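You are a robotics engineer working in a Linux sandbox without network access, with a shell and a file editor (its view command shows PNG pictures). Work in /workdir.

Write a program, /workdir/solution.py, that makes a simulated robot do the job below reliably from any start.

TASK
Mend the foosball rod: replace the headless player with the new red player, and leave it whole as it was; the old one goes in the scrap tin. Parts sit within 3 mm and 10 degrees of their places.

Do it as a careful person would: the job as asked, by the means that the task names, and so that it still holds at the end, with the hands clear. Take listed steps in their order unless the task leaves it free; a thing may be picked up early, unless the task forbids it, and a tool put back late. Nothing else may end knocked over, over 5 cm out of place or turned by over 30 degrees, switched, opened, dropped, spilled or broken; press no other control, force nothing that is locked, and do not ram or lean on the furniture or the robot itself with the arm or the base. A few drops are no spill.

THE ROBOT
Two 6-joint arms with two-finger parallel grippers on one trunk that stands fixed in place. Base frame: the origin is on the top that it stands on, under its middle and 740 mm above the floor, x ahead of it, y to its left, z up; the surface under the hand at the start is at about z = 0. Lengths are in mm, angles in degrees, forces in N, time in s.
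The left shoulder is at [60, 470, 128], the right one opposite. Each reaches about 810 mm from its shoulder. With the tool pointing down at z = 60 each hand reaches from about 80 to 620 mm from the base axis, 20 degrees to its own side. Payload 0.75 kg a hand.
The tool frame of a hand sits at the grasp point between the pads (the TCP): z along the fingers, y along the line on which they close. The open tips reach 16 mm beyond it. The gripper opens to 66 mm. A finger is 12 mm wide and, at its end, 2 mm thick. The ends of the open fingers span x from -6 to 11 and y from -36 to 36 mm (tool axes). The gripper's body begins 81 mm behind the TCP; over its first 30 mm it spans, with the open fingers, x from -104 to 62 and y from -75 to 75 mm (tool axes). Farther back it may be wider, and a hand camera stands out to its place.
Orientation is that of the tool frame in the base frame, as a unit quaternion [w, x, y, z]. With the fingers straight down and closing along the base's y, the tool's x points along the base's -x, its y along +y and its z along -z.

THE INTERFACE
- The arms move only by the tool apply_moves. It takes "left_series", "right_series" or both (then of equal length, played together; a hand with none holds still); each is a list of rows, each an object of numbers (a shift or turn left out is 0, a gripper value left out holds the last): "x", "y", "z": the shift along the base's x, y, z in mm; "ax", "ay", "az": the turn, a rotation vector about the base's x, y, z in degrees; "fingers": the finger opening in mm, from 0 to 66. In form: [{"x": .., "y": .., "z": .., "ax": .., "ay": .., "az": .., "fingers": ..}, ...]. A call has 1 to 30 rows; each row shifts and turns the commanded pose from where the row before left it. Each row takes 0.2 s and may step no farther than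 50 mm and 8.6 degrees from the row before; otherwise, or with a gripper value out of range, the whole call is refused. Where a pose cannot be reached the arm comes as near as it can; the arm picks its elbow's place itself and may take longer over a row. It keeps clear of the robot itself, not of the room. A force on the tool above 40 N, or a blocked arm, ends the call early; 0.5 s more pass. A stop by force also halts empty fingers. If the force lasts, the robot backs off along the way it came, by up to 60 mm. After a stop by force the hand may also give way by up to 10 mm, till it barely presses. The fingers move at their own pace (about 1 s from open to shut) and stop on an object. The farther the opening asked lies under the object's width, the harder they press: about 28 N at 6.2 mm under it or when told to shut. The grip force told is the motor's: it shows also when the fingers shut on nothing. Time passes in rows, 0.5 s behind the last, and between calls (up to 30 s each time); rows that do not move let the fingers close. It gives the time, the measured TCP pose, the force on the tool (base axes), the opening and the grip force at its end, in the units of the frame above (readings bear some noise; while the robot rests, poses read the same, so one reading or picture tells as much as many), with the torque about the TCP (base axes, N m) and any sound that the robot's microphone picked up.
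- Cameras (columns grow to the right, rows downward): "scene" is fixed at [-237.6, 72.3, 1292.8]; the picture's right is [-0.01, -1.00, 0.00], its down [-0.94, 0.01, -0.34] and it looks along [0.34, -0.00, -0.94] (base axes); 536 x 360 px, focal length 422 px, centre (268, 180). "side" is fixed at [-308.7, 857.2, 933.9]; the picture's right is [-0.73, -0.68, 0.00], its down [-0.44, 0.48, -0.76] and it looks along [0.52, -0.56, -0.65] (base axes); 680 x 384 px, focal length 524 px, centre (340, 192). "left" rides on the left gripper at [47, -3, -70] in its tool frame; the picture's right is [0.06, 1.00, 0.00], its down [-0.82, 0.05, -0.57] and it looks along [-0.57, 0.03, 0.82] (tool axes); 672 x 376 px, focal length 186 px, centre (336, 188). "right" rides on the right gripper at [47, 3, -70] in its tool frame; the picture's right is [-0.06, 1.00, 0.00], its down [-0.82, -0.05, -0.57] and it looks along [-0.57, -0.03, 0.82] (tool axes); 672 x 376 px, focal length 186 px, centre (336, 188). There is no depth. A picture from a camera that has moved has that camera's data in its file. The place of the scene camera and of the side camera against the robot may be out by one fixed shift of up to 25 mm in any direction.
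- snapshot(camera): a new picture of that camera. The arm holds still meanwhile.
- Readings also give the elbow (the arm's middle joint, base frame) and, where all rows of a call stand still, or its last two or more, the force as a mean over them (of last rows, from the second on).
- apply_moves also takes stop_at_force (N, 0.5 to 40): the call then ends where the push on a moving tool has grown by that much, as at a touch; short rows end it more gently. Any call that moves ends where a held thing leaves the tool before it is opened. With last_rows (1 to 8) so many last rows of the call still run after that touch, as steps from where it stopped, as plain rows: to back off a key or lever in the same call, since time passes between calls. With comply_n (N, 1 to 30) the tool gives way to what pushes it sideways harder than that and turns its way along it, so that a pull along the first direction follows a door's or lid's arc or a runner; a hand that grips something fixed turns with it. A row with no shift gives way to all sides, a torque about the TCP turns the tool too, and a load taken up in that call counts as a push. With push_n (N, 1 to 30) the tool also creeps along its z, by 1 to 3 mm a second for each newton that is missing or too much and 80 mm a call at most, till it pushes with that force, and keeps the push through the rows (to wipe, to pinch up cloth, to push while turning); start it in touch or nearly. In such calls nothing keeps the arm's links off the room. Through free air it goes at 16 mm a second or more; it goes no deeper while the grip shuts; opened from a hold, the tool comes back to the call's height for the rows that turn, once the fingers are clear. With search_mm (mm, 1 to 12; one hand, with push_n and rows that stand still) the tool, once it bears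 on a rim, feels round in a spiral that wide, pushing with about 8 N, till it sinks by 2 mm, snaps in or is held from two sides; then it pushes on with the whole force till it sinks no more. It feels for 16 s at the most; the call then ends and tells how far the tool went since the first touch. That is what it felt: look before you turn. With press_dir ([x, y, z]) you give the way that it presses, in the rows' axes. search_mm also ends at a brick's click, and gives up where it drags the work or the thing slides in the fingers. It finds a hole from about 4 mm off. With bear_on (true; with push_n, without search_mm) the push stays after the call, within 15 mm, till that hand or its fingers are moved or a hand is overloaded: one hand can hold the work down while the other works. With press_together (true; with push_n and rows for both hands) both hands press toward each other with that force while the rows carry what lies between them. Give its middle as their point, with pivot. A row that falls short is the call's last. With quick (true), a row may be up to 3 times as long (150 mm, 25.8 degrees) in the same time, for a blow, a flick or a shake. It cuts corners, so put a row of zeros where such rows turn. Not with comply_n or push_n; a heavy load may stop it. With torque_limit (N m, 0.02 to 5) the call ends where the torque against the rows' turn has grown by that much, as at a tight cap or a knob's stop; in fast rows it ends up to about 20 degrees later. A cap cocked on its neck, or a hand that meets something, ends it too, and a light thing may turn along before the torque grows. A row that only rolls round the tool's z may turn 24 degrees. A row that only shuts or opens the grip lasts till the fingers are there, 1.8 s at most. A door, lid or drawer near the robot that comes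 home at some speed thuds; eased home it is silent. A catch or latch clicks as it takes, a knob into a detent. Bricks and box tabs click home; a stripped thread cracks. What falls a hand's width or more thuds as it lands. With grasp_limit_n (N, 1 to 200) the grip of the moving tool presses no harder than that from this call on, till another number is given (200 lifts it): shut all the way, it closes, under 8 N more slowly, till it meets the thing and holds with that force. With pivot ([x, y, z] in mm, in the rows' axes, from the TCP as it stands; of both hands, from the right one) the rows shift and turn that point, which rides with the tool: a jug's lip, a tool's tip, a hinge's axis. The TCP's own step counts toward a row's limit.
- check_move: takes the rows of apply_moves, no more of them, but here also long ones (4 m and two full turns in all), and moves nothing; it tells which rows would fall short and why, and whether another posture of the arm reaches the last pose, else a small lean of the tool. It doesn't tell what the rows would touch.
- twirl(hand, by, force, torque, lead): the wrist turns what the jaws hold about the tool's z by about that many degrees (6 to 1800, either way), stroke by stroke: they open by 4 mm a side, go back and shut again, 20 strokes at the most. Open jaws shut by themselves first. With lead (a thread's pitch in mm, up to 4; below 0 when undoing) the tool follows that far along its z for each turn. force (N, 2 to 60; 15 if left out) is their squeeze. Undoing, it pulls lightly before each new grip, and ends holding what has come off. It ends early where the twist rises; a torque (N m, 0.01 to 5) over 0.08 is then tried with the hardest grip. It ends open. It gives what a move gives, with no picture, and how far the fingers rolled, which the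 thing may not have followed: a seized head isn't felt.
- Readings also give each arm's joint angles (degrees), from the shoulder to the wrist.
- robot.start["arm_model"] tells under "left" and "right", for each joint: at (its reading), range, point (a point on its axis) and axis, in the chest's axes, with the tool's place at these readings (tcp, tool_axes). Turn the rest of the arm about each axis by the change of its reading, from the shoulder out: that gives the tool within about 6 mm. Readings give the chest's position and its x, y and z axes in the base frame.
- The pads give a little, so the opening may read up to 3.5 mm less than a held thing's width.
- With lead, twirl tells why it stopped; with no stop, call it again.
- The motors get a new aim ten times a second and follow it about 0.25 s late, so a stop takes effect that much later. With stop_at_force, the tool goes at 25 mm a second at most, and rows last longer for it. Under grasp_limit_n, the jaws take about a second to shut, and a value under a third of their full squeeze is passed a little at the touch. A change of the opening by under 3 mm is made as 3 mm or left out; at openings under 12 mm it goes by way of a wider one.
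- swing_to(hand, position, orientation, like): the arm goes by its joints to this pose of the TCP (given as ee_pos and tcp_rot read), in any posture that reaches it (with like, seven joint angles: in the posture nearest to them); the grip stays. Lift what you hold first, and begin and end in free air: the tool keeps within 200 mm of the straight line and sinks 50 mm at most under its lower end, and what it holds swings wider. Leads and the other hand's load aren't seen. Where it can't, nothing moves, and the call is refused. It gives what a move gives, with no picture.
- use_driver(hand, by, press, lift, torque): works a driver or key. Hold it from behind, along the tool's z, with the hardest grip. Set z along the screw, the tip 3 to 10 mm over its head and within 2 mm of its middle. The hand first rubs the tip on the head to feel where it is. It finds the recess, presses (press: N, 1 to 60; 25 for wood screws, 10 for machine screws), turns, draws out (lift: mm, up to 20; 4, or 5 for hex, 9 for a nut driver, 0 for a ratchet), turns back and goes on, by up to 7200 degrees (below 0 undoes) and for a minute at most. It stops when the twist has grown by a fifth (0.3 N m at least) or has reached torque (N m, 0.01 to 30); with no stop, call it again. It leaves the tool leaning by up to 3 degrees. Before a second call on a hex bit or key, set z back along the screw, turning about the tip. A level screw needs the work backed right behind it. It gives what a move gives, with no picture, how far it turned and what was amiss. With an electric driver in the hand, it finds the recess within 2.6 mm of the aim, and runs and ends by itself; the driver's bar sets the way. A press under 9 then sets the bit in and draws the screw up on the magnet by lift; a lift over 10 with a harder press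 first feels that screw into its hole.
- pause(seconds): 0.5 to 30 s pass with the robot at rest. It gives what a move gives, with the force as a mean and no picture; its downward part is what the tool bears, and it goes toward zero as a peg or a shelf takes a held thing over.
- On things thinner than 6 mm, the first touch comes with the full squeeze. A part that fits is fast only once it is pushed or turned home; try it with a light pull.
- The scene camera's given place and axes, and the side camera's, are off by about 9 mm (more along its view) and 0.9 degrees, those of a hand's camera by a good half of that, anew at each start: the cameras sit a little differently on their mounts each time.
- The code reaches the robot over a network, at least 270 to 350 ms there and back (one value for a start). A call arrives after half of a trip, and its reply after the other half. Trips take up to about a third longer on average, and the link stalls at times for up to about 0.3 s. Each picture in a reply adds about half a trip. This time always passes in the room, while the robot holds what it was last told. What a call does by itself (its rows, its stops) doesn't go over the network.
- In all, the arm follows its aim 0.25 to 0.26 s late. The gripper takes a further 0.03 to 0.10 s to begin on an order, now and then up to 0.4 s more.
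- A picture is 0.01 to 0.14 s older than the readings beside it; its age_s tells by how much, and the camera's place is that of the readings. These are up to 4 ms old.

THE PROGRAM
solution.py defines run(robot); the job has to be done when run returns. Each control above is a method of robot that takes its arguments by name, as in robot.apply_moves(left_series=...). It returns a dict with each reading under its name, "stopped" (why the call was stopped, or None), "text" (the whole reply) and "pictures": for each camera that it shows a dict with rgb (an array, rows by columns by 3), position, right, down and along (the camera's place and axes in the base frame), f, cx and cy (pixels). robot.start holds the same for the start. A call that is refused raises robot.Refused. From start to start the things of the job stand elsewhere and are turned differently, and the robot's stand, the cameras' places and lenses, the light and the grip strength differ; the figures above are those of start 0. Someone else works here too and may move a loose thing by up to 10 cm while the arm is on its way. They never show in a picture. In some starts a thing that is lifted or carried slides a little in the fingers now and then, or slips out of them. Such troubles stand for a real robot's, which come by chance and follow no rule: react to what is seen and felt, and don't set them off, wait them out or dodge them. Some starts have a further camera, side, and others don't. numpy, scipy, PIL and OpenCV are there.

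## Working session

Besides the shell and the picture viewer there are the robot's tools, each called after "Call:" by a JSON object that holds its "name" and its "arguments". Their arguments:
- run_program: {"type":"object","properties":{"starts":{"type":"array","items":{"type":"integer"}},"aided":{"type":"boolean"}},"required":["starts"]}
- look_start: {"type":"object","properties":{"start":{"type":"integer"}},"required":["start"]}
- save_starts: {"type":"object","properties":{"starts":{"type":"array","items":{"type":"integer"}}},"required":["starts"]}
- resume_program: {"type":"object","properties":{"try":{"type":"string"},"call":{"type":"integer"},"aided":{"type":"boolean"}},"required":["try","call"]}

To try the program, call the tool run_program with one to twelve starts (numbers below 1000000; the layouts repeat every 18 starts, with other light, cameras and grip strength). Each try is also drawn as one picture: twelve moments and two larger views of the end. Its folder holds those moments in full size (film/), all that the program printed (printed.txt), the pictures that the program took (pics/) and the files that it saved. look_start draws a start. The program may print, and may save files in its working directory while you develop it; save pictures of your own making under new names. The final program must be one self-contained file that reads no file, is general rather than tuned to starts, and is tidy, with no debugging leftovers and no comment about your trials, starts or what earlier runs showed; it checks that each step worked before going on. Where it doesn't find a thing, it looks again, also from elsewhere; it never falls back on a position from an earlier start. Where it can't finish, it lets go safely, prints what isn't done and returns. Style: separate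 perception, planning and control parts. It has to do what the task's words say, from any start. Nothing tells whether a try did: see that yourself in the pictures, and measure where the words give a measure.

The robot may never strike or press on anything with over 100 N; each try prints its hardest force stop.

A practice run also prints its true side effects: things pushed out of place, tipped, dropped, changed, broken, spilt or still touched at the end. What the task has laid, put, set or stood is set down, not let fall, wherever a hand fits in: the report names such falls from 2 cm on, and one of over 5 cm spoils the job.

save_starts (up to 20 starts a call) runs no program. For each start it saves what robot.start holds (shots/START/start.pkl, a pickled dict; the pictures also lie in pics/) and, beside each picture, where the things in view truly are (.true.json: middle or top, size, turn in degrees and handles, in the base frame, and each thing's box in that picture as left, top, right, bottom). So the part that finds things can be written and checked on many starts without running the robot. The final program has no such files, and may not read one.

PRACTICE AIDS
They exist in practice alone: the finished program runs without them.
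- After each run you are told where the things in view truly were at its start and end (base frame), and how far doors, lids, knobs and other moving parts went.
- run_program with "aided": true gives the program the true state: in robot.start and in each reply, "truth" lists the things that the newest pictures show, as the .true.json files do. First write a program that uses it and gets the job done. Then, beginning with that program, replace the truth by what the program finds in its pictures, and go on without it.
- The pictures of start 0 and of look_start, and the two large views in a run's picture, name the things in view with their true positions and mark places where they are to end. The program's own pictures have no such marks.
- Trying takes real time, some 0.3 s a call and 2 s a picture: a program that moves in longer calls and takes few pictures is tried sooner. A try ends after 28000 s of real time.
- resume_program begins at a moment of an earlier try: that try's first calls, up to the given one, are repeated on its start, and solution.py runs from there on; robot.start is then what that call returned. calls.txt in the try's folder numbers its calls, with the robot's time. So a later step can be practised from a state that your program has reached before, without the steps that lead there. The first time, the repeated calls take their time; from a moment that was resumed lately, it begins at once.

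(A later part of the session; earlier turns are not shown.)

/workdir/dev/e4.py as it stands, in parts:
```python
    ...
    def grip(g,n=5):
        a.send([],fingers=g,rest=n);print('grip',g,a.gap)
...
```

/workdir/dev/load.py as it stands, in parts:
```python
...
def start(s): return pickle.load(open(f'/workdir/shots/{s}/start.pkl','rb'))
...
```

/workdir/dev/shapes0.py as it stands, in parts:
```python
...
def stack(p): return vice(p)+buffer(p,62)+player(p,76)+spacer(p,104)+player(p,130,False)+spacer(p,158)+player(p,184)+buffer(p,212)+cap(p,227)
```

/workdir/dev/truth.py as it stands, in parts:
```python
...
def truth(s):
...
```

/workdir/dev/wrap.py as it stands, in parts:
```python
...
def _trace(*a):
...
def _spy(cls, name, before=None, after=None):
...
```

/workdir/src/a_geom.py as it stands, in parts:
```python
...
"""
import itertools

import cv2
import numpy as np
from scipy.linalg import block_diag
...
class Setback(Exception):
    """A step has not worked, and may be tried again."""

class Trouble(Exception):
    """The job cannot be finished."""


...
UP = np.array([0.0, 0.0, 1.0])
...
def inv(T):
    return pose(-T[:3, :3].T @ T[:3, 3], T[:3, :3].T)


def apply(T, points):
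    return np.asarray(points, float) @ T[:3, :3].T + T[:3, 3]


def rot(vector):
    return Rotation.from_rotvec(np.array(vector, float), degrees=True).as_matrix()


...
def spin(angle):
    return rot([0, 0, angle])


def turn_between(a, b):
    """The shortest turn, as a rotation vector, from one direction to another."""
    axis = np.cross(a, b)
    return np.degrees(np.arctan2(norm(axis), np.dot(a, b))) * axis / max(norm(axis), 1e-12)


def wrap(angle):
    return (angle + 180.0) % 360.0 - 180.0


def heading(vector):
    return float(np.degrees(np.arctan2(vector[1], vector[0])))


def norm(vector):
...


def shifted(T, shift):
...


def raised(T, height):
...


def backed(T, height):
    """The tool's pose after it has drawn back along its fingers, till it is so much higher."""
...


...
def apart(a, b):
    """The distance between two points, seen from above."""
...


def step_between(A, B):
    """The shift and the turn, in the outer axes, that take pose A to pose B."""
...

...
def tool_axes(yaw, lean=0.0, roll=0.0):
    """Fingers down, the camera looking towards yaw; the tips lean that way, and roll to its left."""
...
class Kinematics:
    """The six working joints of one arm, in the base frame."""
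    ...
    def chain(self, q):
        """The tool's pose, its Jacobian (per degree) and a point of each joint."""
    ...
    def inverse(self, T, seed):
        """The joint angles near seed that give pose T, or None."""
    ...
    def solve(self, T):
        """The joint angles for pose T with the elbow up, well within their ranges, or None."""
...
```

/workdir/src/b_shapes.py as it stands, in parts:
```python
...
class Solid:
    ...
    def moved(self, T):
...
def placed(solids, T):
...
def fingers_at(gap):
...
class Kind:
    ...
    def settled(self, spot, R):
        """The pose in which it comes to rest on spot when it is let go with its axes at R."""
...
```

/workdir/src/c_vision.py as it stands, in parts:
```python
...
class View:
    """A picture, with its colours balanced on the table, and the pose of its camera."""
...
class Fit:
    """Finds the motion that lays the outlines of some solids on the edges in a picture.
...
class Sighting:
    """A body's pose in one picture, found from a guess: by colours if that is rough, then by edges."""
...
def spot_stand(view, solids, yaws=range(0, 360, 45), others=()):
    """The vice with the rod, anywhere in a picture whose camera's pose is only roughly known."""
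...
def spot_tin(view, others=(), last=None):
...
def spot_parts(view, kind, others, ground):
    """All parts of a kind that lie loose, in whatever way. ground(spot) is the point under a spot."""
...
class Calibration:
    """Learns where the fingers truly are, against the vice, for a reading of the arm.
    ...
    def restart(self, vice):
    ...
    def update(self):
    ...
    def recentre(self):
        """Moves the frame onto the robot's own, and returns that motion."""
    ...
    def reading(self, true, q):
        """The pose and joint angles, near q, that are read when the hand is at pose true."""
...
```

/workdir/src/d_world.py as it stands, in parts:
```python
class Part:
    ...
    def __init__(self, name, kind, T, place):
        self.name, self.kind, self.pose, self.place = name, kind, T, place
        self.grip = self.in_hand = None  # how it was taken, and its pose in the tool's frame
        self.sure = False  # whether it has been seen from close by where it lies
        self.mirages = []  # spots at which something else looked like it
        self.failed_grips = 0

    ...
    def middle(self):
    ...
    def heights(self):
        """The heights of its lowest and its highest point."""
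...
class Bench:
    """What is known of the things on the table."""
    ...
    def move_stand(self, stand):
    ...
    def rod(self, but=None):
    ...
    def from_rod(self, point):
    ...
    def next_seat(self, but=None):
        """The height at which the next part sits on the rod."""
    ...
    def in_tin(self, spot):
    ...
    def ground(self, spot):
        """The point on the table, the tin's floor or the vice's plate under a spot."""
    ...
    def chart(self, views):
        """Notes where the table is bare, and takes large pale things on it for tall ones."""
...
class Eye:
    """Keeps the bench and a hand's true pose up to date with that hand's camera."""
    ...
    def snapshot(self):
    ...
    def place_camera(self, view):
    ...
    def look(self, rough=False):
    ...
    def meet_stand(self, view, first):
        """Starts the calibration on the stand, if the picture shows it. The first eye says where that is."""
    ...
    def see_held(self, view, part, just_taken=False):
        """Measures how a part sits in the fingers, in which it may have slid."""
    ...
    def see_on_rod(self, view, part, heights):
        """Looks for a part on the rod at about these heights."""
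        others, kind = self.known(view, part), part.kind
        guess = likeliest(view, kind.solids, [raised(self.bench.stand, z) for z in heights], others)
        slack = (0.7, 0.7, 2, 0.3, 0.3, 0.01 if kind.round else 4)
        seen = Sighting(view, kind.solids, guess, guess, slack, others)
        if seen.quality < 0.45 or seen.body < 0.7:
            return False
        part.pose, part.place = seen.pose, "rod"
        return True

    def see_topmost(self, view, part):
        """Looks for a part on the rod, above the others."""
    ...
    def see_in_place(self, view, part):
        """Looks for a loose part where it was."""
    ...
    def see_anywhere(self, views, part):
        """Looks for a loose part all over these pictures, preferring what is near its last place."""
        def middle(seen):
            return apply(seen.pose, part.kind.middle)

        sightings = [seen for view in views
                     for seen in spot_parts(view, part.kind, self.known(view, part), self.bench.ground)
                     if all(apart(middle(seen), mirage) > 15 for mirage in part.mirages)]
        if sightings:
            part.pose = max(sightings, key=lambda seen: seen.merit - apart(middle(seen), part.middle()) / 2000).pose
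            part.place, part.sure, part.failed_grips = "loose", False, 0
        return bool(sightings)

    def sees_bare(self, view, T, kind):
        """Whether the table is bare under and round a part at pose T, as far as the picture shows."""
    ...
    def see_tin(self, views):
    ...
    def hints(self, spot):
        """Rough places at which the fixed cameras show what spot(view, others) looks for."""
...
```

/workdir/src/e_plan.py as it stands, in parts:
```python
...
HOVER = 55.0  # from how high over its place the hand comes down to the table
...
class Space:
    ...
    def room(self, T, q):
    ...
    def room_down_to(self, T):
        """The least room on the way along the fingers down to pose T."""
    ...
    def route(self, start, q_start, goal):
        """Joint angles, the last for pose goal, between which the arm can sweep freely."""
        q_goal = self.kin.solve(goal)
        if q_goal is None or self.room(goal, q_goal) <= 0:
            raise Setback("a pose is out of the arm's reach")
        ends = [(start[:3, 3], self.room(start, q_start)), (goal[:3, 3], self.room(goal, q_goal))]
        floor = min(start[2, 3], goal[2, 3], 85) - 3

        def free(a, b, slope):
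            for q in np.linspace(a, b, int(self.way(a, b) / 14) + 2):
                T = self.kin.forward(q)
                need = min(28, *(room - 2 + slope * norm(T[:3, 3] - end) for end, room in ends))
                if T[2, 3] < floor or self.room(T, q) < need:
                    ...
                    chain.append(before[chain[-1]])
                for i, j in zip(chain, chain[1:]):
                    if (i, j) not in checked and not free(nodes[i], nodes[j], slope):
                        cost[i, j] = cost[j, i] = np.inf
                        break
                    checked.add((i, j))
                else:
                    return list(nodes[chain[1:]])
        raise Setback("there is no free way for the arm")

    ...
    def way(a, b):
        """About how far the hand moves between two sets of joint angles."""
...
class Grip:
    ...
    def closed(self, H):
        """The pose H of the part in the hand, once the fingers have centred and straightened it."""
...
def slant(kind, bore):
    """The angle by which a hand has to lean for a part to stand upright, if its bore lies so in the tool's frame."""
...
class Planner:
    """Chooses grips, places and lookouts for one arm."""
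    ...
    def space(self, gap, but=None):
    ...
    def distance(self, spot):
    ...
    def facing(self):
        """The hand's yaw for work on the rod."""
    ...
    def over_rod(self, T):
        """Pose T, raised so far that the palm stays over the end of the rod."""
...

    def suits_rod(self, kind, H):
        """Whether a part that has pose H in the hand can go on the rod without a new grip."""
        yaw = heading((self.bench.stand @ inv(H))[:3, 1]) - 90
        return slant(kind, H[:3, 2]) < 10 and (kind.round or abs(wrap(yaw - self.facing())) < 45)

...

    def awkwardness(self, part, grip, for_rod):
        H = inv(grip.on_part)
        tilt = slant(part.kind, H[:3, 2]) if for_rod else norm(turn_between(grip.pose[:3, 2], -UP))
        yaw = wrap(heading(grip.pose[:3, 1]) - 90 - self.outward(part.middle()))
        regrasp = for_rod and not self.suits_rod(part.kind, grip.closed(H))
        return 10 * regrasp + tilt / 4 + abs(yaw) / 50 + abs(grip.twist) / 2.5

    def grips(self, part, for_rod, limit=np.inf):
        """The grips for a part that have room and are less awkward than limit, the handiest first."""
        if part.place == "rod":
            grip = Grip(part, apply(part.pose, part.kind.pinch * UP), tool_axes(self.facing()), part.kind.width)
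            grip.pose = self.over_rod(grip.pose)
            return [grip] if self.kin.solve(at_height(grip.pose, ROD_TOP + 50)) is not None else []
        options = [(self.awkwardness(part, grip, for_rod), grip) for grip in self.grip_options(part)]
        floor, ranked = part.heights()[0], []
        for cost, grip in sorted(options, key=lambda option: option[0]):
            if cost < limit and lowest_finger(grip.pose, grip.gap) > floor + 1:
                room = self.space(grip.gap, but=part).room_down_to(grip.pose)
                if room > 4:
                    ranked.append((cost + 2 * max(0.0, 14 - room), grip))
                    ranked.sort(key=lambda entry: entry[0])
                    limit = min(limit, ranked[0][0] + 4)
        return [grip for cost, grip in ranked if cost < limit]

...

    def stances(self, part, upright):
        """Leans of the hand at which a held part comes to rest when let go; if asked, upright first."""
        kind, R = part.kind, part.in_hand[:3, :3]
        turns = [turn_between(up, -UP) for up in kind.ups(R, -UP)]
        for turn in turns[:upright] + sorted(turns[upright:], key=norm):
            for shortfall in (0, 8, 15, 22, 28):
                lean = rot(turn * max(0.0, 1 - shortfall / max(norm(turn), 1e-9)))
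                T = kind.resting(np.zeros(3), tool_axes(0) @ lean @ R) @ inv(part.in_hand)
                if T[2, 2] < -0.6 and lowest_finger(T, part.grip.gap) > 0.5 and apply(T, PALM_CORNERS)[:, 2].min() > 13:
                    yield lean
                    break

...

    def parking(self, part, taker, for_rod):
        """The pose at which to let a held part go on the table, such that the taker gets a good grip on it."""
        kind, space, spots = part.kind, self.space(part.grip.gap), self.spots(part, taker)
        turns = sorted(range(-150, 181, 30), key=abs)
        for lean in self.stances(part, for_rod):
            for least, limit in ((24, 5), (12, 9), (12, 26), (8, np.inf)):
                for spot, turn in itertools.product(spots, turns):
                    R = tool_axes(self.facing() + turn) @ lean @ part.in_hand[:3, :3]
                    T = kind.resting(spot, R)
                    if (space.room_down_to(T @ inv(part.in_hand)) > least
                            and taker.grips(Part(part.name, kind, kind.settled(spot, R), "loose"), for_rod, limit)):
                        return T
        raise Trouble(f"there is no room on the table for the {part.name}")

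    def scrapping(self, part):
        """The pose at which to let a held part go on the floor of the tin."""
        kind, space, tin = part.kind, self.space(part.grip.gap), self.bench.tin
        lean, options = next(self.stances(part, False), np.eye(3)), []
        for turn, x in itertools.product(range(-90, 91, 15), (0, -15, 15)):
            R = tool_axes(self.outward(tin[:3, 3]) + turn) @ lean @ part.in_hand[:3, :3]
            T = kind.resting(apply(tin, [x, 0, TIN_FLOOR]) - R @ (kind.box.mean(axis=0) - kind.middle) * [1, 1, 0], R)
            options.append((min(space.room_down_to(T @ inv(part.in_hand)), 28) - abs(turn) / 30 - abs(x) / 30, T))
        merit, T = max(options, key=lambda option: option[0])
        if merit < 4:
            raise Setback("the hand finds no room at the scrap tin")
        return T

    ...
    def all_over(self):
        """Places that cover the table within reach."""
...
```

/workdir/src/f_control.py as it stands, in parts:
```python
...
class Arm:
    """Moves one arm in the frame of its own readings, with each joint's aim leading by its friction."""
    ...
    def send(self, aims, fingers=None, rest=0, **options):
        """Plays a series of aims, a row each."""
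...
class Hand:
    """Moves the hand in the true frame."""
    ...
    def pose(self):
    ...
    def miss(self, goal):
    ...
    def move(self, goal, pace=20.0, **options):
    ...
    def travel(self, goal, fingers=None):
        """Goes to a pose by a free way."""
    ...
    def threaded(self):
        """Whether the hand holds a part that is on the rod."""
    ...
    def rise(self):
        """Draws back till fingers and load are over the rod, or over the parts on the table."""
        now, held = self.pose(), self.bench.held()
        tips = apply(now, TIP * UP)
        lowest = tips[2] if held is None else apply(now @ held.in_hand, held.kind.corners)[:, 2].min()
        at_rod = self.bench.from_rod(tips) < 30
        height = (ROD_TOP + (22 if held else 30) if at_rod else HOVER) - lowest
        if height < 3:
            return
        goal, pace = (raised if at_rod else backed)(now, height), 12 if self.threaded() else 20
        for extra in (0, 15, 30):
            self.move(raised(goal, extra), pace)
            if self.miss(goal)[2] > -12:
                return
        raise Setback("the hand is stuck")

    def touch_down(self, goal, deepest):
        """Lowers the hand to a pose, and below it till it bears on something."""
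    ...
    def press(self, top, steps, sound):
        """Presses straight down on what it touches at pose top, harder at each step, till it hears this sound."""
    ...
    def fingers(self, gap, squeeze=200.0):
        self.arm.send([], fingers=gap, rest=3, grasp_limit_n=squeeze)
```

```bash
cd /workdir; python3 - <<'E'
p='src/a_geom.py'; s=open(p).read()
s=s.replace('''class Trouble(Exception):''','''class NoWay(Setback):
    """The arm cannot get to a pose, and has not moved."""


class Trouble(Exception):''')
open(p,'w').write(s)
for p in ('src/c_vision.py','src/e_plan.py','src/f_control.py'):
    s=open(p).read()
    s=s.replace('''Setback("a pose is out of the arm's reach")''','''NoWay("a pose is out of the arm's reach")''').replace('Setback("there is no free way','NoWay("there is no free way')
    s=s.replace('if height < 3:','if height < 8:')
    open(p,'w').write(s)

p='src/d_world.py'; s=open(p).read()
s=s.replace('''        self.sure = False  # whether it has been seen from close by where it lies
''','''        self.for_rod = kind is not HEADLESS
        self.doubtful = False  # whether it has only been seen from afar where it lies
''')
s=s.replace('''part.pose, part.place = seen.pose, "rod"''','''part.pose, part.place, part.doubtful = seen.pose, "rod", False''')
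s=s.replace('''part.place, part.sure, part.failed_grips = "loose", False, 0''','''part.place, part.doubtful, part.failed_grips = "loose", True, 0''')
open(p,'w').write(s)

p='src/e_plan.py'; s=open(p).read()
s=s.replace('def awkwardness(self, part, grip, for_rod):','def awkwardness(self, part, grip):')
s=s.replace('if for_rod else norm','if part.for_rod else norm').replace('regrasp = for_rod and','regrasp = part.for_rod and')
s=s.replace('def grips(self, part, for_rod, limit=np.inf):','def grips(self, part, limit=np.inf):').replace('self.awkwardness(part, grip, for_rod)','self.awkwardness(part, grip)')
s=s.replace('''    def stances(self, part, upright):
        """Leans of the hand at which a held part comes to rest when let go; if asked, upright first."""
        kind, R = part.kind, part.in_hand[:3, :3]
        turns = [turn_between(up, -UP) for up in kind.ups(R, -UP)]
        for turn in turns[:upright] + sorted(turns[upright:], key=norm):''','''    def stances(self, part):
        """Leans of the hand at which a held part comes to rest when let go: upright first, if it is for the rod."""
        kind, R, first = part.kind, part.in_hand[:3, :3], int(part.for_rod)
        turns = [turn_between(up, -UP) for up in kind.ups(R, -UP)]
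        for turn in turns[:first] + sorted(turns[first:], key=norm):''')
s=s.replace('def parking(self, part, taker, for_rod):','def parking(self, part, taker):').replace('self.stances(part, for_rod)','self.stances(part)').replace('self.stances(part, False)','self.stances(part)')
s=s.replace('"loose"), for_rod, limit)','"loose"), limit)')
s=s.replace('''    def suits_rod(self''','''    def at_rod(self, part, z):
        """The pose of the hand that holds a part on the rod's axis at height z."""
        place, hand = raised(self.bench.stand, z), inv(part.in_hand)
        turn = self.facing() + 90 - heading((place @ hand)[:3, 1]) if part.kind.round else 0
        return place @ pose(R=spin(turn)) @ hand

    def suits_rod(self''')
open(p,'w').write(s)
E
cat > src/g_job.py <<'E'


# ======================================================================
# The job
# ======================================================================

class Worker:
    """One arm with its camera, and the steps that it can do."""

    HIGH, MIDDLE, LOW = (320, 290), (220, 290, 170), (130, 170, 230, 290)  # heights of lookouts

    def __init__(self, robot, side, bench):
        self.bench, self.arm = bench, Arm(robot, side)
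        self.calibration = Calibration(self.arm.kin)
        self.eye = Eye(robot, self.arm, self.calibration, bench)
        self.planner = Planner(self.arm.kin, bench)
        self.hand = Hand(self.arm, self.calibration, self.planner)
        self.home, self.opening = self.arm.pose, 66.0

    def go_home(self):
        self.hand.travel(self.home, fingers=None if self.bench.held() else 66)

    # ---- Looking for things

    def visit(self, lookouts):
        """Stops at each of these lookouts that the arm can get to."""
        for lookout in lookouts:
            try:
                if lookout is not None:
                    self.hand.travel(lookout, fingers=None if self.bench.held() else 66)
                    yield lookout
            except NoWay:
                continue

    def find_stand(self, guesses, first):
        """Looks at the stand from several sides, which calibrates the hand. Returns the pictures."""
        planner, eye, lower = self.planner, self.eye, () if first else (230, 170)
        lookouts = itertools.chain(planner.lookouts(guesses, self.HIGH + lower, (0, 40, -40)),
                                   planner.lookouts(planner.all_over(), self.HIGH))
        for _ in self.visit(lookouts):
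            views = [eye.snapshot()]
            if eye.meet_stand(views[0], first):
                lookouts = (planner.lookout(self.bench.stand[:3, 3], [planner.facing() + turn], (z, 290, 230, 170))
                            for turn, z in ((-45, 300), (90, 320), (45, 295), (0, 285)))
                views += [eye.look(rough=True) for _ in self.visit(lookouts)]
                if sum(view.anchored for view in views[1:]) >= 2:
                    return views
                self.calibration.restart(self.bench.stand[:3, 3])
        raise Trouble("the rod is nowhere to be seen")

    def roam(self, last, spot):
        """Stops at lookouts round a place, where the fixed cameras hint at what spot finds, and all over."""
        planner = self.planner
        yield from self.visit(planner.lookouts(last, self.MIDDLE, (0, 80, -80)))
        self.go_home()
        yield from self.visit(planner.lookouts(self.eye.hints(spot)[:4], self.MIDDLE))
        yield from self.visit(planner.lookouts(planner.all_over(), self.MIDDLE))

    def find_tin(self):
        last = [] if self.bench.tin is None else [self.bench.tin[:3, 3]]
        stops = self.roam(last, lambda view, others: [spot_tin(view, others)])
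        return any(self.eye.see_tin([self.eye.look()]) for _ in stops)

    def find(self, part):
        """Looks for a lost part, on the rod too if it was lost there."""
        eye, bench, last = self.eye, self.bench, part.middle()
        by_rod, part.place = bench.from_rod(last) < 50, None
        lookouts = self.planner.lookouts([bench.stand[:3, 3]] if by_rod else [], self.HIGH[::-1], (-20, 50))
        stops = self.roam([last], lambda view, others: spot_parts(view, part.kind, others, bench.ground))
        for _ in itertools.chain(self.visit(lookouts), stops):
            view = eye.look()
            if by_rod and view.anchored and eye.see_topmost(view, part) or eye.see_anywhere([view], part):
                return True
        return False

    def examine(self, part):
        """Looks from close by at a part that was seen from afar."""
        spot = part.middle()
        for _ in self.visit(self.planner.lookouts([spot], self.LOW, (0, 60))):
            if self.eye.see_anywhere([self.eye.look()], part) and apart(part.middle(), spot) < 30:
                part.doubtful = False
                return
        part.mirages.append(spot)
        if apart(part.middle(), spot) < 30:
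            part.place = None

    # ---- Taking and letting go

    def take(self, part, grip):
        """Closes the fingers on a part."""
        hand, eye, kind = self.hand, self.eye, part.kind
        on_rod, planned, tips = part.place == "rod", part.pose, apply(grip.pose, TIP * UP)[2]

        def aim(first=False):
            view = eye.look()
            seen = eye.see_on_rod(view, part, [planned[2, 3]]) if on_rod else eye.see_in_place(view, part)
            if not seen and (first or not on_rod and eye.sees_bare(view, part.pose, kind)):
                part.place = None
                raise Setback("it is not where it was")
            change = step_between(planned, part.pose)
            if norm(change[:3]) > 14 or norm(change[3:]) > 12:
                raise Setback("it has moved")
            return grip.pose if on_rod else part.pose @ grip.on_part

        self.opening = grip.gap
        part.failed_grips += 1
        hand.travel(backed(grip.pose, (ROD_TOP + 30 if on_rod else HOVER) - tips), fingers=grip.gap)
        goal = aim(first=True)
        if not on_rod:
            hand.move(backed(goal, part.heights()[1] + 5 - tips), 12)
            goal = aim()
        hand.move(goal, 12 if on_rod else 6)
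        goal = aim()
        if norm(hand.miss(goal)) > 2.5:
            hand.move(goal, 4)
        if norm(hand.miss(goal)) > 4:
            raise Setback("the fingers do not get round it")
        in_hand = grip.closed(inv(hand.pose()) @ part.pose)
        if kind.reversible and in_hand[2, 2] > 0:
            in_hand = in_hand @ pose(kind.height * UP, rot([180, 0, 0]))
        hand.fingers(0, 7.0 if kind.soft and not on_rod else 200.0)
        if not (-10 if kind.soft else -3.5) < self.arm.gap - grip.width < 1.5:
            raise Setback("the fingers have missed it")
        part.grip, part.in_hand, part.place, part.failed_grips = grip, in_hand, "hand", 0
        eye.see_held(eye.snapshot(), part, just_taken=True)

    def check_held(self, view, part):
        """Makes sure that a part is still held, and tells whether the picture shows how."""
        if not self.hand.holds():
            raise Setback("it has slipped out")
        return self.eye.see_held(view, part)

    def lift(self, part):
        self.hand.rise()
        seen = self.check_held(self.eye.look(), part)
        self.hand.rise()
        return seen

    def let_go(self, part):
        self.hand.fingers(self.opening)
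        part.pose, part.place = self.hand.pose() @ part.in_hand, None
        self.hand.rise()

    def recover(self):
        """Finds out whether something is still held, and gets the hand into free air."""
        self.arm.send([], rest=2)
        held = self.bench.held()
        if held and not self.hand.holds():
            self.let_go(held)
        elif not held:
            self.hand.fingers(self.opening)
        self.hand.rise()

    # ---- Delivering: each of these tells whether the part has got there

    def set_down(self, part, T):
        self.hand.touch_down(T @ inv(part.in_hand), 10)
        self.let_go(part)
        part.pose, part.place = part.kind.settled(self.bench.ground(part.middle()), part.pose[:3, :3]), "loose"
        return self.eye.see_in_place(self.eye.look(), part) or self.find(part)

    def park(self, part, taker=None):
        """Stands the held part on the table, for this arm or another to take again."""
        self.lift(part)
        T = self.planner.parking(part, (taker or self).planner)
        self.hand.travel(backed(T @ inv(part.in_hand), HOVER))
        view = self.eye.look()
        self.check_held(view, part)
        if not self.eye.sees_bare(view, T, part.kind):
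            self.bench.taken.append(T[:3, 3])
            raise Setback("its place on the table is taken")
        return self.set_down(part, T) and part.place == "loose"

    def scrap(self, part):
        """Sets the held part down in the tin."""
        hand, eye, bench = self.hand, self.eye, self.bench
        self.lift(part)
        for height in (130, HOVER):
            T, tin = self.planner.scrapping(part), bench.tin
            hand.travel(backed(T @ inv(part.in_hand), height))
            view = eye.look()
            self.check_held(view, part)
            if not eye.see_tin([view]) and height > HOVER and not self.find_tin():
                raise Trouble("the scrap tin is nowhere to be seen")
        if apart(tin[:3, 3], bench.tin[:3, 3]) > 8:
            raise Setback("the tin has moved")
        found = self.set_down(part, T)
        for _ in self.visit(self.planner.lookouts([bench.tin[:3, 3]], self.LOW)):
            if eye.see_tin([eye.look()]):
                break
        return found and bench.in_tin(part.middle())

    def fit(self, part):
        """Threads the held part on the rod and lowers it to its seat."""
        hand, eye, planner, seat = self.hand, self.eye, self.planner, self.bench.next_seat()
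        self.arm.sounds = ""
        if not hand.threaded():
            if not (self.lift(part) and planner.suits_rod(part.kind, part.in_hand)):
                self.park(part)
                return False
            self.thread(part)
        goal = planner.over_rod(planner.at_rod(part, seat))
        hand.touch_down(goal, 1.5 + goal[2, 3] - planner.over_rod(raised(goal, -5))[2, 3])
        self.let_go(part)
        found = eye.see_topmost(eye.look(), part) or self.find(part)
        return found and part.place == "rod" and part.pose[2, 3] < seat + (8 if part.kind is CAP else 3)

    def thread(self, part):
        """Gets the end of the rod into the bore of the held part."""
        hand, eye, planner = self.hand, self.eye, self.planner
        hand.travel(planner.at_rod(part, ROD_TOP + 24))
        for attempt, (x, y) in enumerate([(0, 0), (0, 0), (0, 0), (1.2, 0), (-1.2, 0), (0, 1.2), (0, -1.2)]):
            if not (self.check_held(eye.look(), part) and planner.suits_rod(part.kind, part.in_hand)):
                raise Setback("it has slid in the fingers")
            end = shifted(planner.at_rod(part, ROD_TOP), [x, y, 0])
            for z in (14, 8, 3):
                hand.move(raised(end, z), 4)
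            if apart((hand.pose() @ part.in_hand)[:3, 3], (end @ part.in_hand)[:3, 3]) < min(1.4 + 0.3 * attempt, 2.2):
                for z in (-2, -5, -8):
                    hand.move(raised(end, z), 3, learn=False)
                    if hand.miss(end)[2] - z > 4:
                        break
                self.check_held(eye.snapshot(), part)
                if part.pose[2, 3] < ROD_TOP - 5 and self.bench.from_rod(part.pose[:3, 3]) < 5:
                    return
            hand.move(raised(end, 24), 8)
        raise Setback("it does not go on the rod")

    # ---- Finishing

    def press_home(self, cap):
        """Presses on the cap with the fingertips, and tells whether it has snapped on."""
        hand = self.hand
        if "snap" not in self.arm.sounds:
            place = raised(self.bench.stand, cap.pose[2, 3] + cap.kind.height)[:3, 3]
            top = pose(place, tool_axes(self.planner.facing())) @ pose(-TIP * UP)
            hand.travel(raised(top, 22), fingers=8)
            self.eye.look()
            for z in (10, 4, 0):
                hand.move(raised(top, z), 4, learn=z > 0)
            hand.press(top, [3] * 15, "snap")
            hand.move(raised(top, 25), learn=False)
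        return "snap" in self.arm.sounds

    def inspect(self):
        """Tells whether the rod looks whole."""
        lookouts = self.planner.lookouts([self.bench.stand[:3, 3]], self.HIGH, (30, -50, 70))
        return any(self.eye.look().anchored for _ in self.visit(lookouts))


class Job:
    """Strips the rod down to the headless player, scraps that, and builds the rod up with the new one."""

    def __init__(self, robot):
        sightings = [spot_stand(View(picture), WHOLE_ROD) for picture in robot.start["pictures"].values()]
        self.guesses = [seen.pose for seen in sorted(filter(None, sightings), key=lambda seen: -seen.merit)]
        bench = self.bench = Bench(self.guesses[0] if self.guesses else pose(-1000 * UP))
        self.workers = [Worker(robot, side, bench) for side in ("left", "right")]
        self.main = self.active = self.nearest(bench.stand[:3, 3])

        old = next(part for part in bench.stack if part.kind is HEADLESS)
        above = bench.stack[bench.stack.index(old) + 1:]
        self.steps = [
            ("find the rod, the tin and the new player", self.survey),
            *((f"take the {part.name} off", partial(self.bring, part, Worker.park)) for part in reversed(above)),
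            ("put the headless player in the tin", partial(self.bring, old, Worker.scrap)),
            *((f"put the {part.name} on", partial(self.bring, part, Worker.fit)) for part in [bench.new, *above]),
            ("press the cap home", lambda: self.use(self.main).press_home(above[-1])),
            ("check the rod", lambda: self.use(self.main).inspect())]

    def do(self):
        while self.steps:
            self.persist(*self.steps[0])
            self.steps.pop(0)

    def persist(self, name, step, attempts=14):
        """Repeats a step till it says that it is done, and gets the hand clear after each setback."""
        shaken = False
        for _ in range(attempts):
            try:
                if shaken:
                    self.active.recover()
                shaken = False
                if step():
                    return
            except Setback as setback:
                print(f"Trying again to {name}, as {setback}.")
                shaken = True
        raise Trouble(f"the tries to {name} keep failing")

    def nearest(self, spot):
        return min(self.workers, key=lambda worker: worker.planner.distance(spot))

    def both(self, first):
        return sorted(self.workers, key=lambda worker: worker is not first)

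    def use(self, worker):
        """Gets a worker ready, and the other one out of its way."""
        if worker is not self.active:
            self.active.go_home()
            self.active = worker
        if not worker.calibration.sights:
            worker.find_stand([self.bench.stand[:3, 3]], first=False)
        return worker

    def survey(self):
        bench, main = self.bench, self.main
        views = main.find_stand([guess[:3, 3] for guess in self.guesses], first=True)
        bench.move_stand(main.calibration.recentre() @ bench.stand)
        views = [main.eye.place_camera(view) for view in (*views, main.eye.first)]
        if not (main.eye.see_tin(views[:-1]) or any(self.use(worker).find_tin() for worker in self.both(main))):
            raise Trouble("the scrap tin is nowhere to be seen")
        bench.chart(views)
        main.eye.see_anywhere(views, bench.new)
        self.locate(bench.new, main)
        return True

    def locate(self, part, worker):
        """Makes sure of where a part is, with this worker's camera if it reaches there."""
        for _ in range(10):
            if part.place is None:
                if not any(self.use(seeker).find(part) for seeker in self.both(self.active)):
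                    break
            elif part.doubtful:
                spot = part.middle()
                self.use(worker if worker.planner.distance(spot) < 620 else self.nearest(spot)).examine(part)
            else:
                return
        raise Trouble(f"the {part.name} is nowhere to be seen")

    def bring(self, part, deliver):
        """Takes a part and delivers it. What only the other arm can reach, that one hands over on the table."""
        worker = self.main if part.for_rod else self.nearest(self.bench.tin[:3, 3])
        if part.place != "hand":
            self.locate(part, worker)
            for taker in self.both(worker if part.place == "loose" else self.main):
                grips = taker.planner.grips(part)
                if grips:
                    self.use(taker).take(part, grips[part.failed_grips % len(grips)])
                    break
            else:
                raise Trouble(f"no hand has room to take the {part.name}")
        if self.active is worker:
            return deliver(worker, part)
        self.active.park(part, worker)
        return False

    def withdraw(self):
        """Sets down what is still held, and takes the hand away."""
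        worker = self.active
        for step in (worker.park, worker.let_go):
            with suppress(Setback, Trouble):
                if self.bench.held():
                    step(self.bench.held())
        with suppress(Setback):
            worker.hand.rise()
            worker.go_home()


def run(robot):
    job = Job(robot)
    try:
        job.do()
    except (Trouble, robot.Refused) as trouble:
        print(f"Stopped, as {trouble}. Not done: {'; '.join(name for name, _ in job.steps)}.")
    job.withdraw()
E
python3 - <<'E'
p='/workdir/src/a_geom.py'; s=open(p).read()
s=s.replace('import itertools\n','import itertools\nfrom contextlib import suppress\nfrom functools import partial\n')
open(p,'w').write(s)
p='/workdir/src/f_control.py'; s=open(p).read()
s=s.replace('''        self.arm.send([], fingers=gap, rest=3, grasp_limit_n=squeeze)
''','''        self.arm.send([], fingers=gap, rest=3, grasp_limit_n=squeeze)

    def holds(self):
        return self.arm.gap > 10.5
''')
open(p,'w').write(s)
E
cat > dev/spies.py <<'E'
for _n in ("take", "park", "scrap", "fit", "find", "examine", "press_home", "thread"):
    _spy(Worker, _n, lambda s, part, *a, **k: f"==== {s.arm.side} {part.name} {part.place} {_P(part.pose)}" + (f" grip {_G(a[0].pose)} gap {a[0].gap:.0f}" if a and isinstance(a[0], Grip) else ""))
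_spy(Worker, "recover", lambda s: f"==== {s.arm.side}")
_spy(Worker, "find_stand", lambda s, *a, **k: f"==== {s.arm.side}", lambda s, r, *a, **k: f"mountq {s.eye.mount_quality:.2f}")
def _G(T):
    yaw = wrap(heading(T[:3, 1]) - 90)
    z = spin(-yaw) @ T[:3, 2]
    return f"{T[:3, 3]} y{yaw:.0f} l{np.degrees(np.arctan2(z[0], -z[2])):.0f} r{np.degrees(np.arcsin(z[1])):.0f}"
_spy(Job, "survey", None, lambda s, r: f"stand {_P(s.bench.stand)} tin {_P(s.bench.tin)} new {_P(s.bench.new.pose)}")
_spy(Hand, "move", None, lambda s, r, goal, *a, **k: f"goal {goal[:3,3]} miss {s.miss(goal)} rot {step_between(goal, s.pose())[3:]} F {s.arm.force} gap {s.arm.gap:.1f}")
_spy(Hand, "travel", None, lambda s, r, goal, *a, **k: f"goal {_G(goal)} miss {s.miss(goal)} rot {step_between(goal, s.pose())[3:]} F {s.arm.force} gap {s.arm.gap:.1f}")
_spy(Hand, "fingers", None, lambda s, r, gap, *a, **k: f"{gap} -> {s.arm.gap:.1f} at {s.pose()[:3,3]} F {s.arm.force}")
_spy(Hand, "press", None, lambda s, r, top, *a, **k: f"miss {s.miss(top)} aim-pose {s.arm.aim[:3,3]-s.arm.pose[:3,3]} F {s.arm.force} sounds {s.arm.sounds}")
_spy(Eye, "see_held", None, lambda s, r, view, part, *a, **k: f"{r} in_hand {part.in_hand[:3,3]} slant {slant(part.kind, part.in_hand[:3,2]):.1f} pose {_P(part.pose)} {_STATE.get('seen')}")
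for _n in ("see_on_rod", "see_in_place", "see_anywhere"):
    _spy(Eye, _n, None, lambda s, r, view, part, *a, **k: f"{r} {_P(part.pose)} {_STATE.get('seen')}")
_spy(Eye, "sees_bare", None, lambda s, r, *a, **k: f"{r}")
_spy(Eye, "meet_stand", None, lambda s, r, *a, **k: f"{r} {_STATE.get('seen')}")
_spy(Eye, "hints", None, lambda s, r, *a, **k: f"{r}")
_spy(Eye, "see_tin", None, lambda s, r, *a, **k: f"{r} {_P(s.bench.tin) if r else ''} {_STATE.get('seen')}")
_anchor = Eye.anchor
def _anchor2(s, view, rough):
    before = view.hand
    _STATE["fit"] = None
    r = _anchor(s, view, rough)
    if _STATE["fit"]:
        _trace("anchor<", r, step_between(before, view.hand), _STATE["fit"])
    return r
Eye.anchor = _anchor2
_sinit = Sighting.__init__
def _sinit2(s, *a, **k):
    _sinit(s, *a, **k)
    _STATE["seen"] = f"q {s.quality:.2f} sc {s.score:.2f} body {s.body:.2f} shown {s.shown:.2f}"
Sighting.__init__ = _sinit2
_finit = Fit.__init__
def _finit2(s, *a, **k):
    _finit(s, *a, **k)
    _STATE["fit"] = f"q {s.quality:.2f} n {s.count}"
Fit.__init__ = _finit2
_VIS = []
def _keep(name):
    inner = getattr(Eye, name)
    def outer(s, view, part=None, *a, **k):
        v = view[-1] if isinstance(view, list) else view
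        rec = dict(n=_STATE["n"], what=name, side=s.arm.side, cam=v.pose.copy(), hand=v.hand.copy(), gap=v.reading[2],
                   stand=s.bench.stand.copy(), tin=s.bench.tin, anchored=v.anchored, name=None,
                   parts=[(p.name, p.place, p.pose.copy()) for p in [*s.bench.stack, s.bench.new]])
        if part is not None:
            rec.update(name=part.name, before=part.pose.copy(), in_hand=None if part.in_hand is None else part.in_hand.copy())
        r = inner(s, view, part, *a, **k) if part is not None else inner(s, view)
        rec.update(ok=r, after=part.pose.copy() if part is not None else s.bench.tin)
        _VIS.append(rec)
        return r
    setattr(Eye, name, outer)
for _n in ("see_held", "see_on_rod", "see_in_place", "see_anywhere", "see_tin"):
    _keep(_n)
import os as _os
if _os.path.exists("/workdir/dev/extra.py") and not _STATE.get("noextra"):
    exec(open("/workdir/dev/extra.py").read())
E
cat > dev/vis.py <<'E'
exec(open('/workdir/dev/load.py').read())
KINDS={n:k for n,k,_ in STACK}; KINDS['new player']=PLAYER
def load_run(d):
    return pickle.load(open(d+'/log.pkl','rb')),pickle.load(open(d+'/vis.pkl','rb'))
class _Arm: pass
def scene(L,rec):
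    """view, eye (with bench), part"""
    side=rec.get('side','left')
    v=View(L[rec['n']][2]['pictures'][side]); v.pose=rec['cam']; v.hand=rec['hand']; v.anchored=rec['anchored']
    v.fingers=placed(fingers_at(rec['gap']),v.hand)
    b=Bench(rec['stand']); b.tin=rec['tin']; part=None
    for p,(n,pl,T) in zip([*b.stack,b.new],rec['parts']):
        p.place={'table':'loose','tin':'loose'}.get(pl,pl); p.pose=T
        if n==rec['name']: part=p; p.in_hand=rec['in_hand']
    e=Eye.__new__(Eye); e.bench=b; e.arm=_Arm(); e.arm.gap=rec['gap']
    return v,e,part
E
cat dev/dbg.py dev/mont.py dev/truth.py dev/t14.py
cat > dev/t23.py <<'E'
exec(open('/workdir/dev/load.py').read())
st=start(0);kins=[Kinematics(st['arm_model'][s],pose(st['chest position'])) for s in ('left','right')]
def G(T):
    yaw = wrap(heading(T[:3, 1]) - 90); z = spin(-yaw) @ T[:3, 2]
    return "(%d %d %d y%d l%d r%d)"%(*T[:3,3],yaw,np.degrees(np.arctan2(z[0], -z[2])),np.degrees(np.arcsin(z[1])))
def grab(p,g):
    H=g.closed(inv(g.pose)@p.pose)
    if p.kind.reversible and H[2,2]>0: H=H@pose(p.kind.height*UP,rot([180,0,0]))
    p.grip,p.in_hand,p.place=g,H,'hand'
def bench_of(s):
    cap,new,tin=truth(s)
    b=Bench(pose([*cap['centre'][:2],0],spin(-90)));b.tin=pose([*tin['top'][:2],0],spin(-90));b.bare[:]=True
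    b.new.pose=pose([*new['centre'][:2],0],spin(new['yaw']))@pose([12,0,0]);b.new.place='loose'
    for c,r in (((0,0),70),(tin['top'][:2],100),(new['centre'][:2],45),(cap['centre'][:2],80)):
        b.bare.ravel()[np.linalg.norm(b.cells[:,:2]-c,axis=1)<r]=False
    return b,new
if __name__=='__main__':
  for s in map(int,sys.argv[1:]):
    t=time.time(); b,new=bench_of(s)
    L,R=[Planner(k,b) for k in kins];line='%2d '%s
    for p in b.stack[:2:-1]:
        g=L.grips(p)[0];grab(p,g);T=L.parking(p,L if p.for_rod else R)
        a=raised(g.pose,ROD_TOP+22-p.pose[2,3]);r=L.space(20).route(a,L.kin.solve(a),backed(T@inv(p.in_hand),55))
        p.pose=T;p.place='loose';line+='(%d %d)%d '%(*(T[:2,3]-b.stand[:2,3]),len(r))
    line+='\n   R looks '+' '.join(G(T) if T is not None else '-' for T in [next(R.lookouts([b.stand[:3,3]],(320,290,230,170)))]+[R.lookout(b.stand[:3,3],[R.facing()+t],(z,290,230,170)) for t,z in ((-45,300),(90,320),(45,295),(0,285))])
    g=R.grips(p)[0];grab(p,g);T=R.scrapping(p);line+='\n   R grip '+G(g.pose)+' scrap '+G(T@inv(p.in_hand))+' room %d'%R.space(40).room_down_to(T@inv(p.in_hand))
    p.place='loose';p.pose=T
    gs=L.grips(b.new);line+=' new yaw %d '%new['yaw']+' '.join(G(g.pose)+'r%d c%d'%(L.space(g.gap,but=b.new).room_down_to(g.pose),L.awkwardness(b.new,g)) for g in gs[:2])
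    print(line,'%.1fs'%(time.time()-t),flush=True)
E
export OMP_NUM_THREADS=1 OPENBLAS_NUM_THREADS=1; nproc; python3 dev/t23.py $(seq 0 17)
```

```text
import pickle,os
np.set_printoptions(precision=2,suppress=True,linewidth=200)
def draw(v,solids,others=(),size=480,pad=15,k=None,box=None):
    o=Outline(v,solids,others)
    U=o.pixels if len(o.pixels) else np.array([[0,0],v.size])
    lo=np.maximum(U.min(0)-pad,0).astype(int);hi=(U.max(0)+pad).astype(int)
    if box is not None: lo,hi=np.array(box[:2]),np.array(box[2:])
    im=np.clip(v.image[lo[1]:hi[1],lo[0]:hi[0],::-1],0,255).astype(np.uint8)
    if k is None:k=min(8,size/max(im.shape[:2]))
    im=cv2.resize(im,None,fx=k,fy=k,interpolation=cv2.INTER_CUBIC)
    for u in o.pixels: cv2.circle(im,tuple(np.round((u-lo+.5)*k-.5).astype(int).tolist()),1 if k>3 else 0,(0,255,0),-1)
    return im
import sys,cv2,numpy as np
def mont(ims,cols,out):
    h=max(i.shape[0] for i in ims);w=max(i.shape[1] for i in ims)
    ims=[np.pad(i,((0,h-i.shape[0]),(0,w-i.shape[1]),(0,0))) for i in ims]
    while len(ims)%cols: ims.append(np.zeros_like(ims[0]))
    cv2.imwrite(out,np.vstack([np.hstack(ims[i:i+cols]) for i in range(0,len(ims),cols)]))
if __name__=='__main__':
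    cols=int(sys.argv[1]); mont([cv2.imread(f) for f in sys.argv[2:]],cols,'pics/m.png')
import json,glob
def truth(s):
    th={}
    for f in glob.glob(f'/workdir/shots/{s}/pics/*.true.json'):
        for t in json.load(open(f))['things']:
            th[(t['name'],tuple(t.get('centre',t.get('top'))))]=t
    cap=[t for t in th.values() if t['name']=='yellow end cap'][0]
    new=[t for t in th.values() if t['name']=='red player' and t['centre'][2]<30]
    tin=[t for t in th.values() if t['name']=='foot scrap']
    return cap,new[0] if new else None,tin[0] if tin else None
exec(open('/workdir/dev/load.py').read())
for s in range(int(sys.argv[1]),58,2):
    st=start(s);cap,new,tin=truth(s);line='%2d'%s;t=time.time()
    for cam in ('scene','side','left'):
        v=View(st['pictures'][cam]);oth=[]
        if cam=='left':
            R=readpose(st);m,q=fit_mount(v,inv(R)@v.pose,66.);v.pose=R@m;oth=placed(fingers_at(66),R)
        a=spot_stand(v,oth)
        line+=' |%s '%cam[:2]
        if a: 
            line+='%.2f/%.2f %3d %4d'%(a.score,a.quality,norm(apply(a.pose,[0,0,150])[:2]-cap['centre'][:2]),wrap(heading(a.pose[:3,0])+90));oth=oth+placed(WHOLE_ROD,a.pose)
        else: line+=' '*18
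        b=spot_tin(v,oth);line+=' T'+('%.2f %3d'%(b.merit,norm(b.pose[:2,3]-tin['top'][:2])) if b else ' '*8)
        c=spot_parts(v,PLAYER,oth);line+=' P'+''.join('[%.2f %3d %4d %d]'%(x.merit,norm(apply(x.pose,[-12,0,14])[:2]-new['centre'][:2]),wrap(heading(x.pose[:3,0])-new['yaw']),x.pose[2,2]>.7) for x in c).ljust(17)
    print(line,'%.1f'%(time.time()-t),flush=True)
1
 0 (100 50)2 (175 125)2 (-125 75)3 (100 -50)3 (175 -100)2 
   R looks (124 -8 290 y52 l0 r0) (124 -8 290 y45 l0 r0) - - -
   R grip (315 0 28 y-89 l0 r0) scrap (193 -147 32 y81 l0 r0) room 18 new yaw 155 (134 243 28 y155 l0 r0)r15 c2 5.3s
 1 (-100 -75)2 (150 125)2 (-25 -125)2 (-125 25)2 (-100 -200)2 
   R looks (188 6 230 y74 l0 r0) (188 6 230 y45 l0 r0) - - -
   R grip (140 0 28 y0 l0 r0) scrap (313 -69 32 y0 l0 r0) room 19 new yaw 74 (343 236 29 y74 l0 r0)r19 c2 6.1s
 2 (75 125)2 (-100 50)3 (125 25)2 (-25 150)2 (-125 -25)2 
   R looks (206 -4 230 y72 l0 r0) (162 22 230 y45 l0 r0) - - -
   R grip (117 73 27 y-29 l-15 r0) scrap (293 -144 31 y82 l-15 r0) room 13 new yaw 160 (178 -14 28 y160 l0 r0)r26 c2 7.9s
 3 (125 75)2 (-100 75)3 (200 150)2 (-250 50)3 (125 -125)2 
   R looks (124 -8 290 y52 l0 r0) (124 -8 290 y45 l0 r0) - - -
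   R grip (265 -25 28 y-59 l0 r0) scrap (193 -147 32 y81 l0 r0) room 18 new yaw -51 (267 66 29 y-51 l0 r0)r51 c0 5.9s
 4 (100 75)2 (150 175)2 (125 -25)2 (-100 -50)2 (-50 -150)2 
   R looks (209 44 170 y73 l0 r0) (209 44 170 y45 l0 r0) - - -
   R grip (190 0 28 y-89 l0 r0) scrap (291 -96 32 y86 l0 r0) room 20 new yaw -19 (107 173 29 y-19 l0 r0)r16 c1 4.5s
 5 (-100 50)3 (125 175)2 (125 50)2 (-50 150)2 (-50 -125)2 
   R looks (206 -4 230 y72 l0 r0) (162 22 230 y45 l0 r0) - - -
   R grip (190 -25 28 y-59 l0 r0) scrap (293 -147 32 y82 l0 r0) room 19 new yaw 30 (286 209 29 y10 l0 r0)r15 c9 (286 209 29 y-150 l0 r0)r25 c12 4.2s
 6 (100 50)3 (-100 -75)2 (150 125)2 (125 -50)3 (-50 -150)2 
   R looks (188 6 230 y74 l0 r0) (188 6 230 y45 l0 r0) - - -
   R grip (190 50 28 y-89 l0 r0) scrap (313 -69 32 y0 l0 r0) room 19 new yaw 38 (231 323 29 y38 l0 r0)r8 c1 (233 325 28 y38 l-15 r0)r20 c15 3.9s
 7 (100 50)3 (-100 -75)2 (150 150)2 (125 -50)3 (-50 -150)2 
   R looks (188 6 230 y74 l0 r0) (188 6 230 y45 l0 r0) - - -
   R grip (190 50 28 y-89 l0 r0) scrap (313 -69 32 y0 l0 r0) room 19 new yaw 1 (488 293 29 y1 l0 r0)r60 c0 3.8s
 8 (100 50)3 (-100 -75)2 (150 125)2 (125 -50)2 (-50 -150)3 
   R looks (188 6 230 y74 l0 r0) (188 6 230 y45 l0 r0) - - -
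   R grip (190 50 28 y-89 l0 r0) scrap (313 -69 32 y0 l0 r0) room 19 new yaw 173 (141 336 29 y173 l0 r0)r31 c2 3.9s
 9 (75 125)3 (-100 50)2 (125 25)2 (150 200)2 (-50 -125)2 
   R looks (206 -4 230 y72 l0 r0) (162 22 230 y45 l0 r0) - - -
   R grip (190 -25 28 y-59 l0 r0) scrap (293 -147 32 y82 l0 r0) room 19 new yaw -156 (210 353 29 y-156 l0 r0)r56 c2 7.1s
10 (125 75)3 (-100 75)3 (200 150)2 (-250 50)3 (150 -150)2 
   R looks (124 -8 290 y52 l0 r0) (124 -8 290 y45 l0 r0) - - -
   R grip (290 -50 28 y-89 l0 r0) scrap (193 -147 32 y81 l0 r0) room 18 new yaw 36 (269 57 29 y36 l0 r0)r55 c1 6.0s
11 (-100 -75)3 (125 25)2 (150 150)2 (-25 -125)2 (-100 -200)2 
   R looks (188 6 230 y74 l0 r0) (188 6 230 y45 l0 r0) - - -
   R grip (140 0 28 y0 l0 r0) scrap (313 -69 32 y0 l0 r0) room 19 new yaw -106 (298 301 28 y-105 l15 r0)r31 c15 (297 298 29 y-86 l0 r0)r10 c9 5.5s
12 (100 50)2 (175 125)2 (-125 75)2 (100 -50)2 (175 -100)3 
   R looks (124 -8 290 y52 l0 r0) (124 -8 290 y45 l0 r0) - - -
   R grip (315 0 28 y-89 l0 r0) scrap (193 -147 32 y81 l0 r0) room 18 new yaw 38 (112 318 29 y38 l0 r0)r29 c2 5.2s
13 (100 50)3 (-100 -75)2 (150 125)2 (125 -50)3 (-50 -150)2 
   R looks (188 6 230 y74 l0 r0) (188 6 230 y45 l0 r0) - - -
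   R grip (190 50 28 y-89 l0 r0) scrap (313 -69 32 y0 l0 r0) room 19 new yaw -69 (54 279 29 y-69 l0 r0)r60 c0 5.6s
14 (100 50)3 (-100 -75)2 (125 -50)2 (150 125)2 (-50 -150)3 
   R looks (188 6 230 y74 l0 r0) (188 6 230 y45 l0 r0) - - -
   R grip (190 50 28 y-89 l0 r0) scrap (313 -69 32 y0 l0 r0) room 19 new yaw -76 (413 417 29 y-76 l0 r0)r57 c1 6.2s
15 (100 50)2 (175 125)2 (-125 75)2 (100 -50)3 (175 -100)2 
   R looks (124 -8 290 y52 l0 r0) (124 -8 290 y45 l0 r0) - - -
   R grip (315 0 28 y-89 l0 r0) scrap (193 -147 32 y81 l0 r0) room 18 new yaw -50 (121 245 29 y-50 l0 r0)r28 c0 5.2s
16 (100 50)2 (175 125)2 (-125 25)2 (125 -25)2 (-50 -125)2 
   R looks (167 42 170 y78 l0 r0) (167 42 170 y45 l0 r0) - - -
   R grip (140 25 28 y-29 l0 r0) scrap (263 -118 31 y2 l0 r0) room 18 new yaw 78 (247 43 28 y-122 l15 r0)r8 c22 (247 43 28 y58 l-15 r0)r8 c24 6.3s
17 (100 50)2 (-100 -75)3 (150 125)2 (125 -50)2 (-50 -150)2 
   R looks (188 6 230 y74 l0 r0) (188 6 230 y45 l0 r0) - - -
   R grip (190 50 28 y-89 l0 r0) scrap (313 -69 32 y0 l0 r0) room 19 new yaw -25 (225 291 29 y-45 l0 r0)r6 c8 (223 293 28 y-25 l15 r0)r9 c14 6.6s
```

```bash
cd /workdir; export OMP_NUM_THREADS=1 OPENBLAS_NUM_THREADS=1; cat > /tmp/t.py <<'E'
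__name__='x'
exec(open('/workdir/dev/t23.py').read())
b,new=bench_of(7);L,R=[Planner(k,b) for k in kins]
print(R.kin.wrist,R.kin.reach,R.kin.shoulder,R.facing())
for yaw in (0,20,45,74,90,110,135):
    T=pose((188,6,230),tool_axes(yaw));q=R.kin.solve(T)
    print(yaw,q,None if q is None else R.space(66).room(T,q), R.kin.inverse(T,[-75,0,80,0,90,yaw-75]))
E
python3 /tmp/t.py
```

```text
[  -0.14   -0.05 -199.81] 593.7725898197275 [  60.1 -470.   128. ] 90.0
0 [ 74.95  29.99  46.18   0.05 103.85  74.91] 60.0 [ 74.95  29.99  46.18   0.05 103.85  74.91]
20 [ 74.95  30.01  46.16   0.04 103.87  54.91] 60.0 [ 74.95  30.01  46.16   0.04 103.87  54.91]
45 [ 74.95  30.02  46.13   0.03 103.89  29.91] 60.0 [ 74.95  30.02  46.13   0.03 103.89  29.91]
74 [ 74.95  30.04  46.11   0.01 103.91   0.9 ] 60.0 [ 74.95  30.04  46.11   0.01 103.91   0.9 ]
90 None None [ 74.95  30.04  46.1   -0.01 103.91 344.9 ]
110 None None [ 74.96  30.04  46.09  -0.02 103.91 324.91]
135 None None [ 74.96  30.04  46.1   -0.04 103.89 299.91]
```

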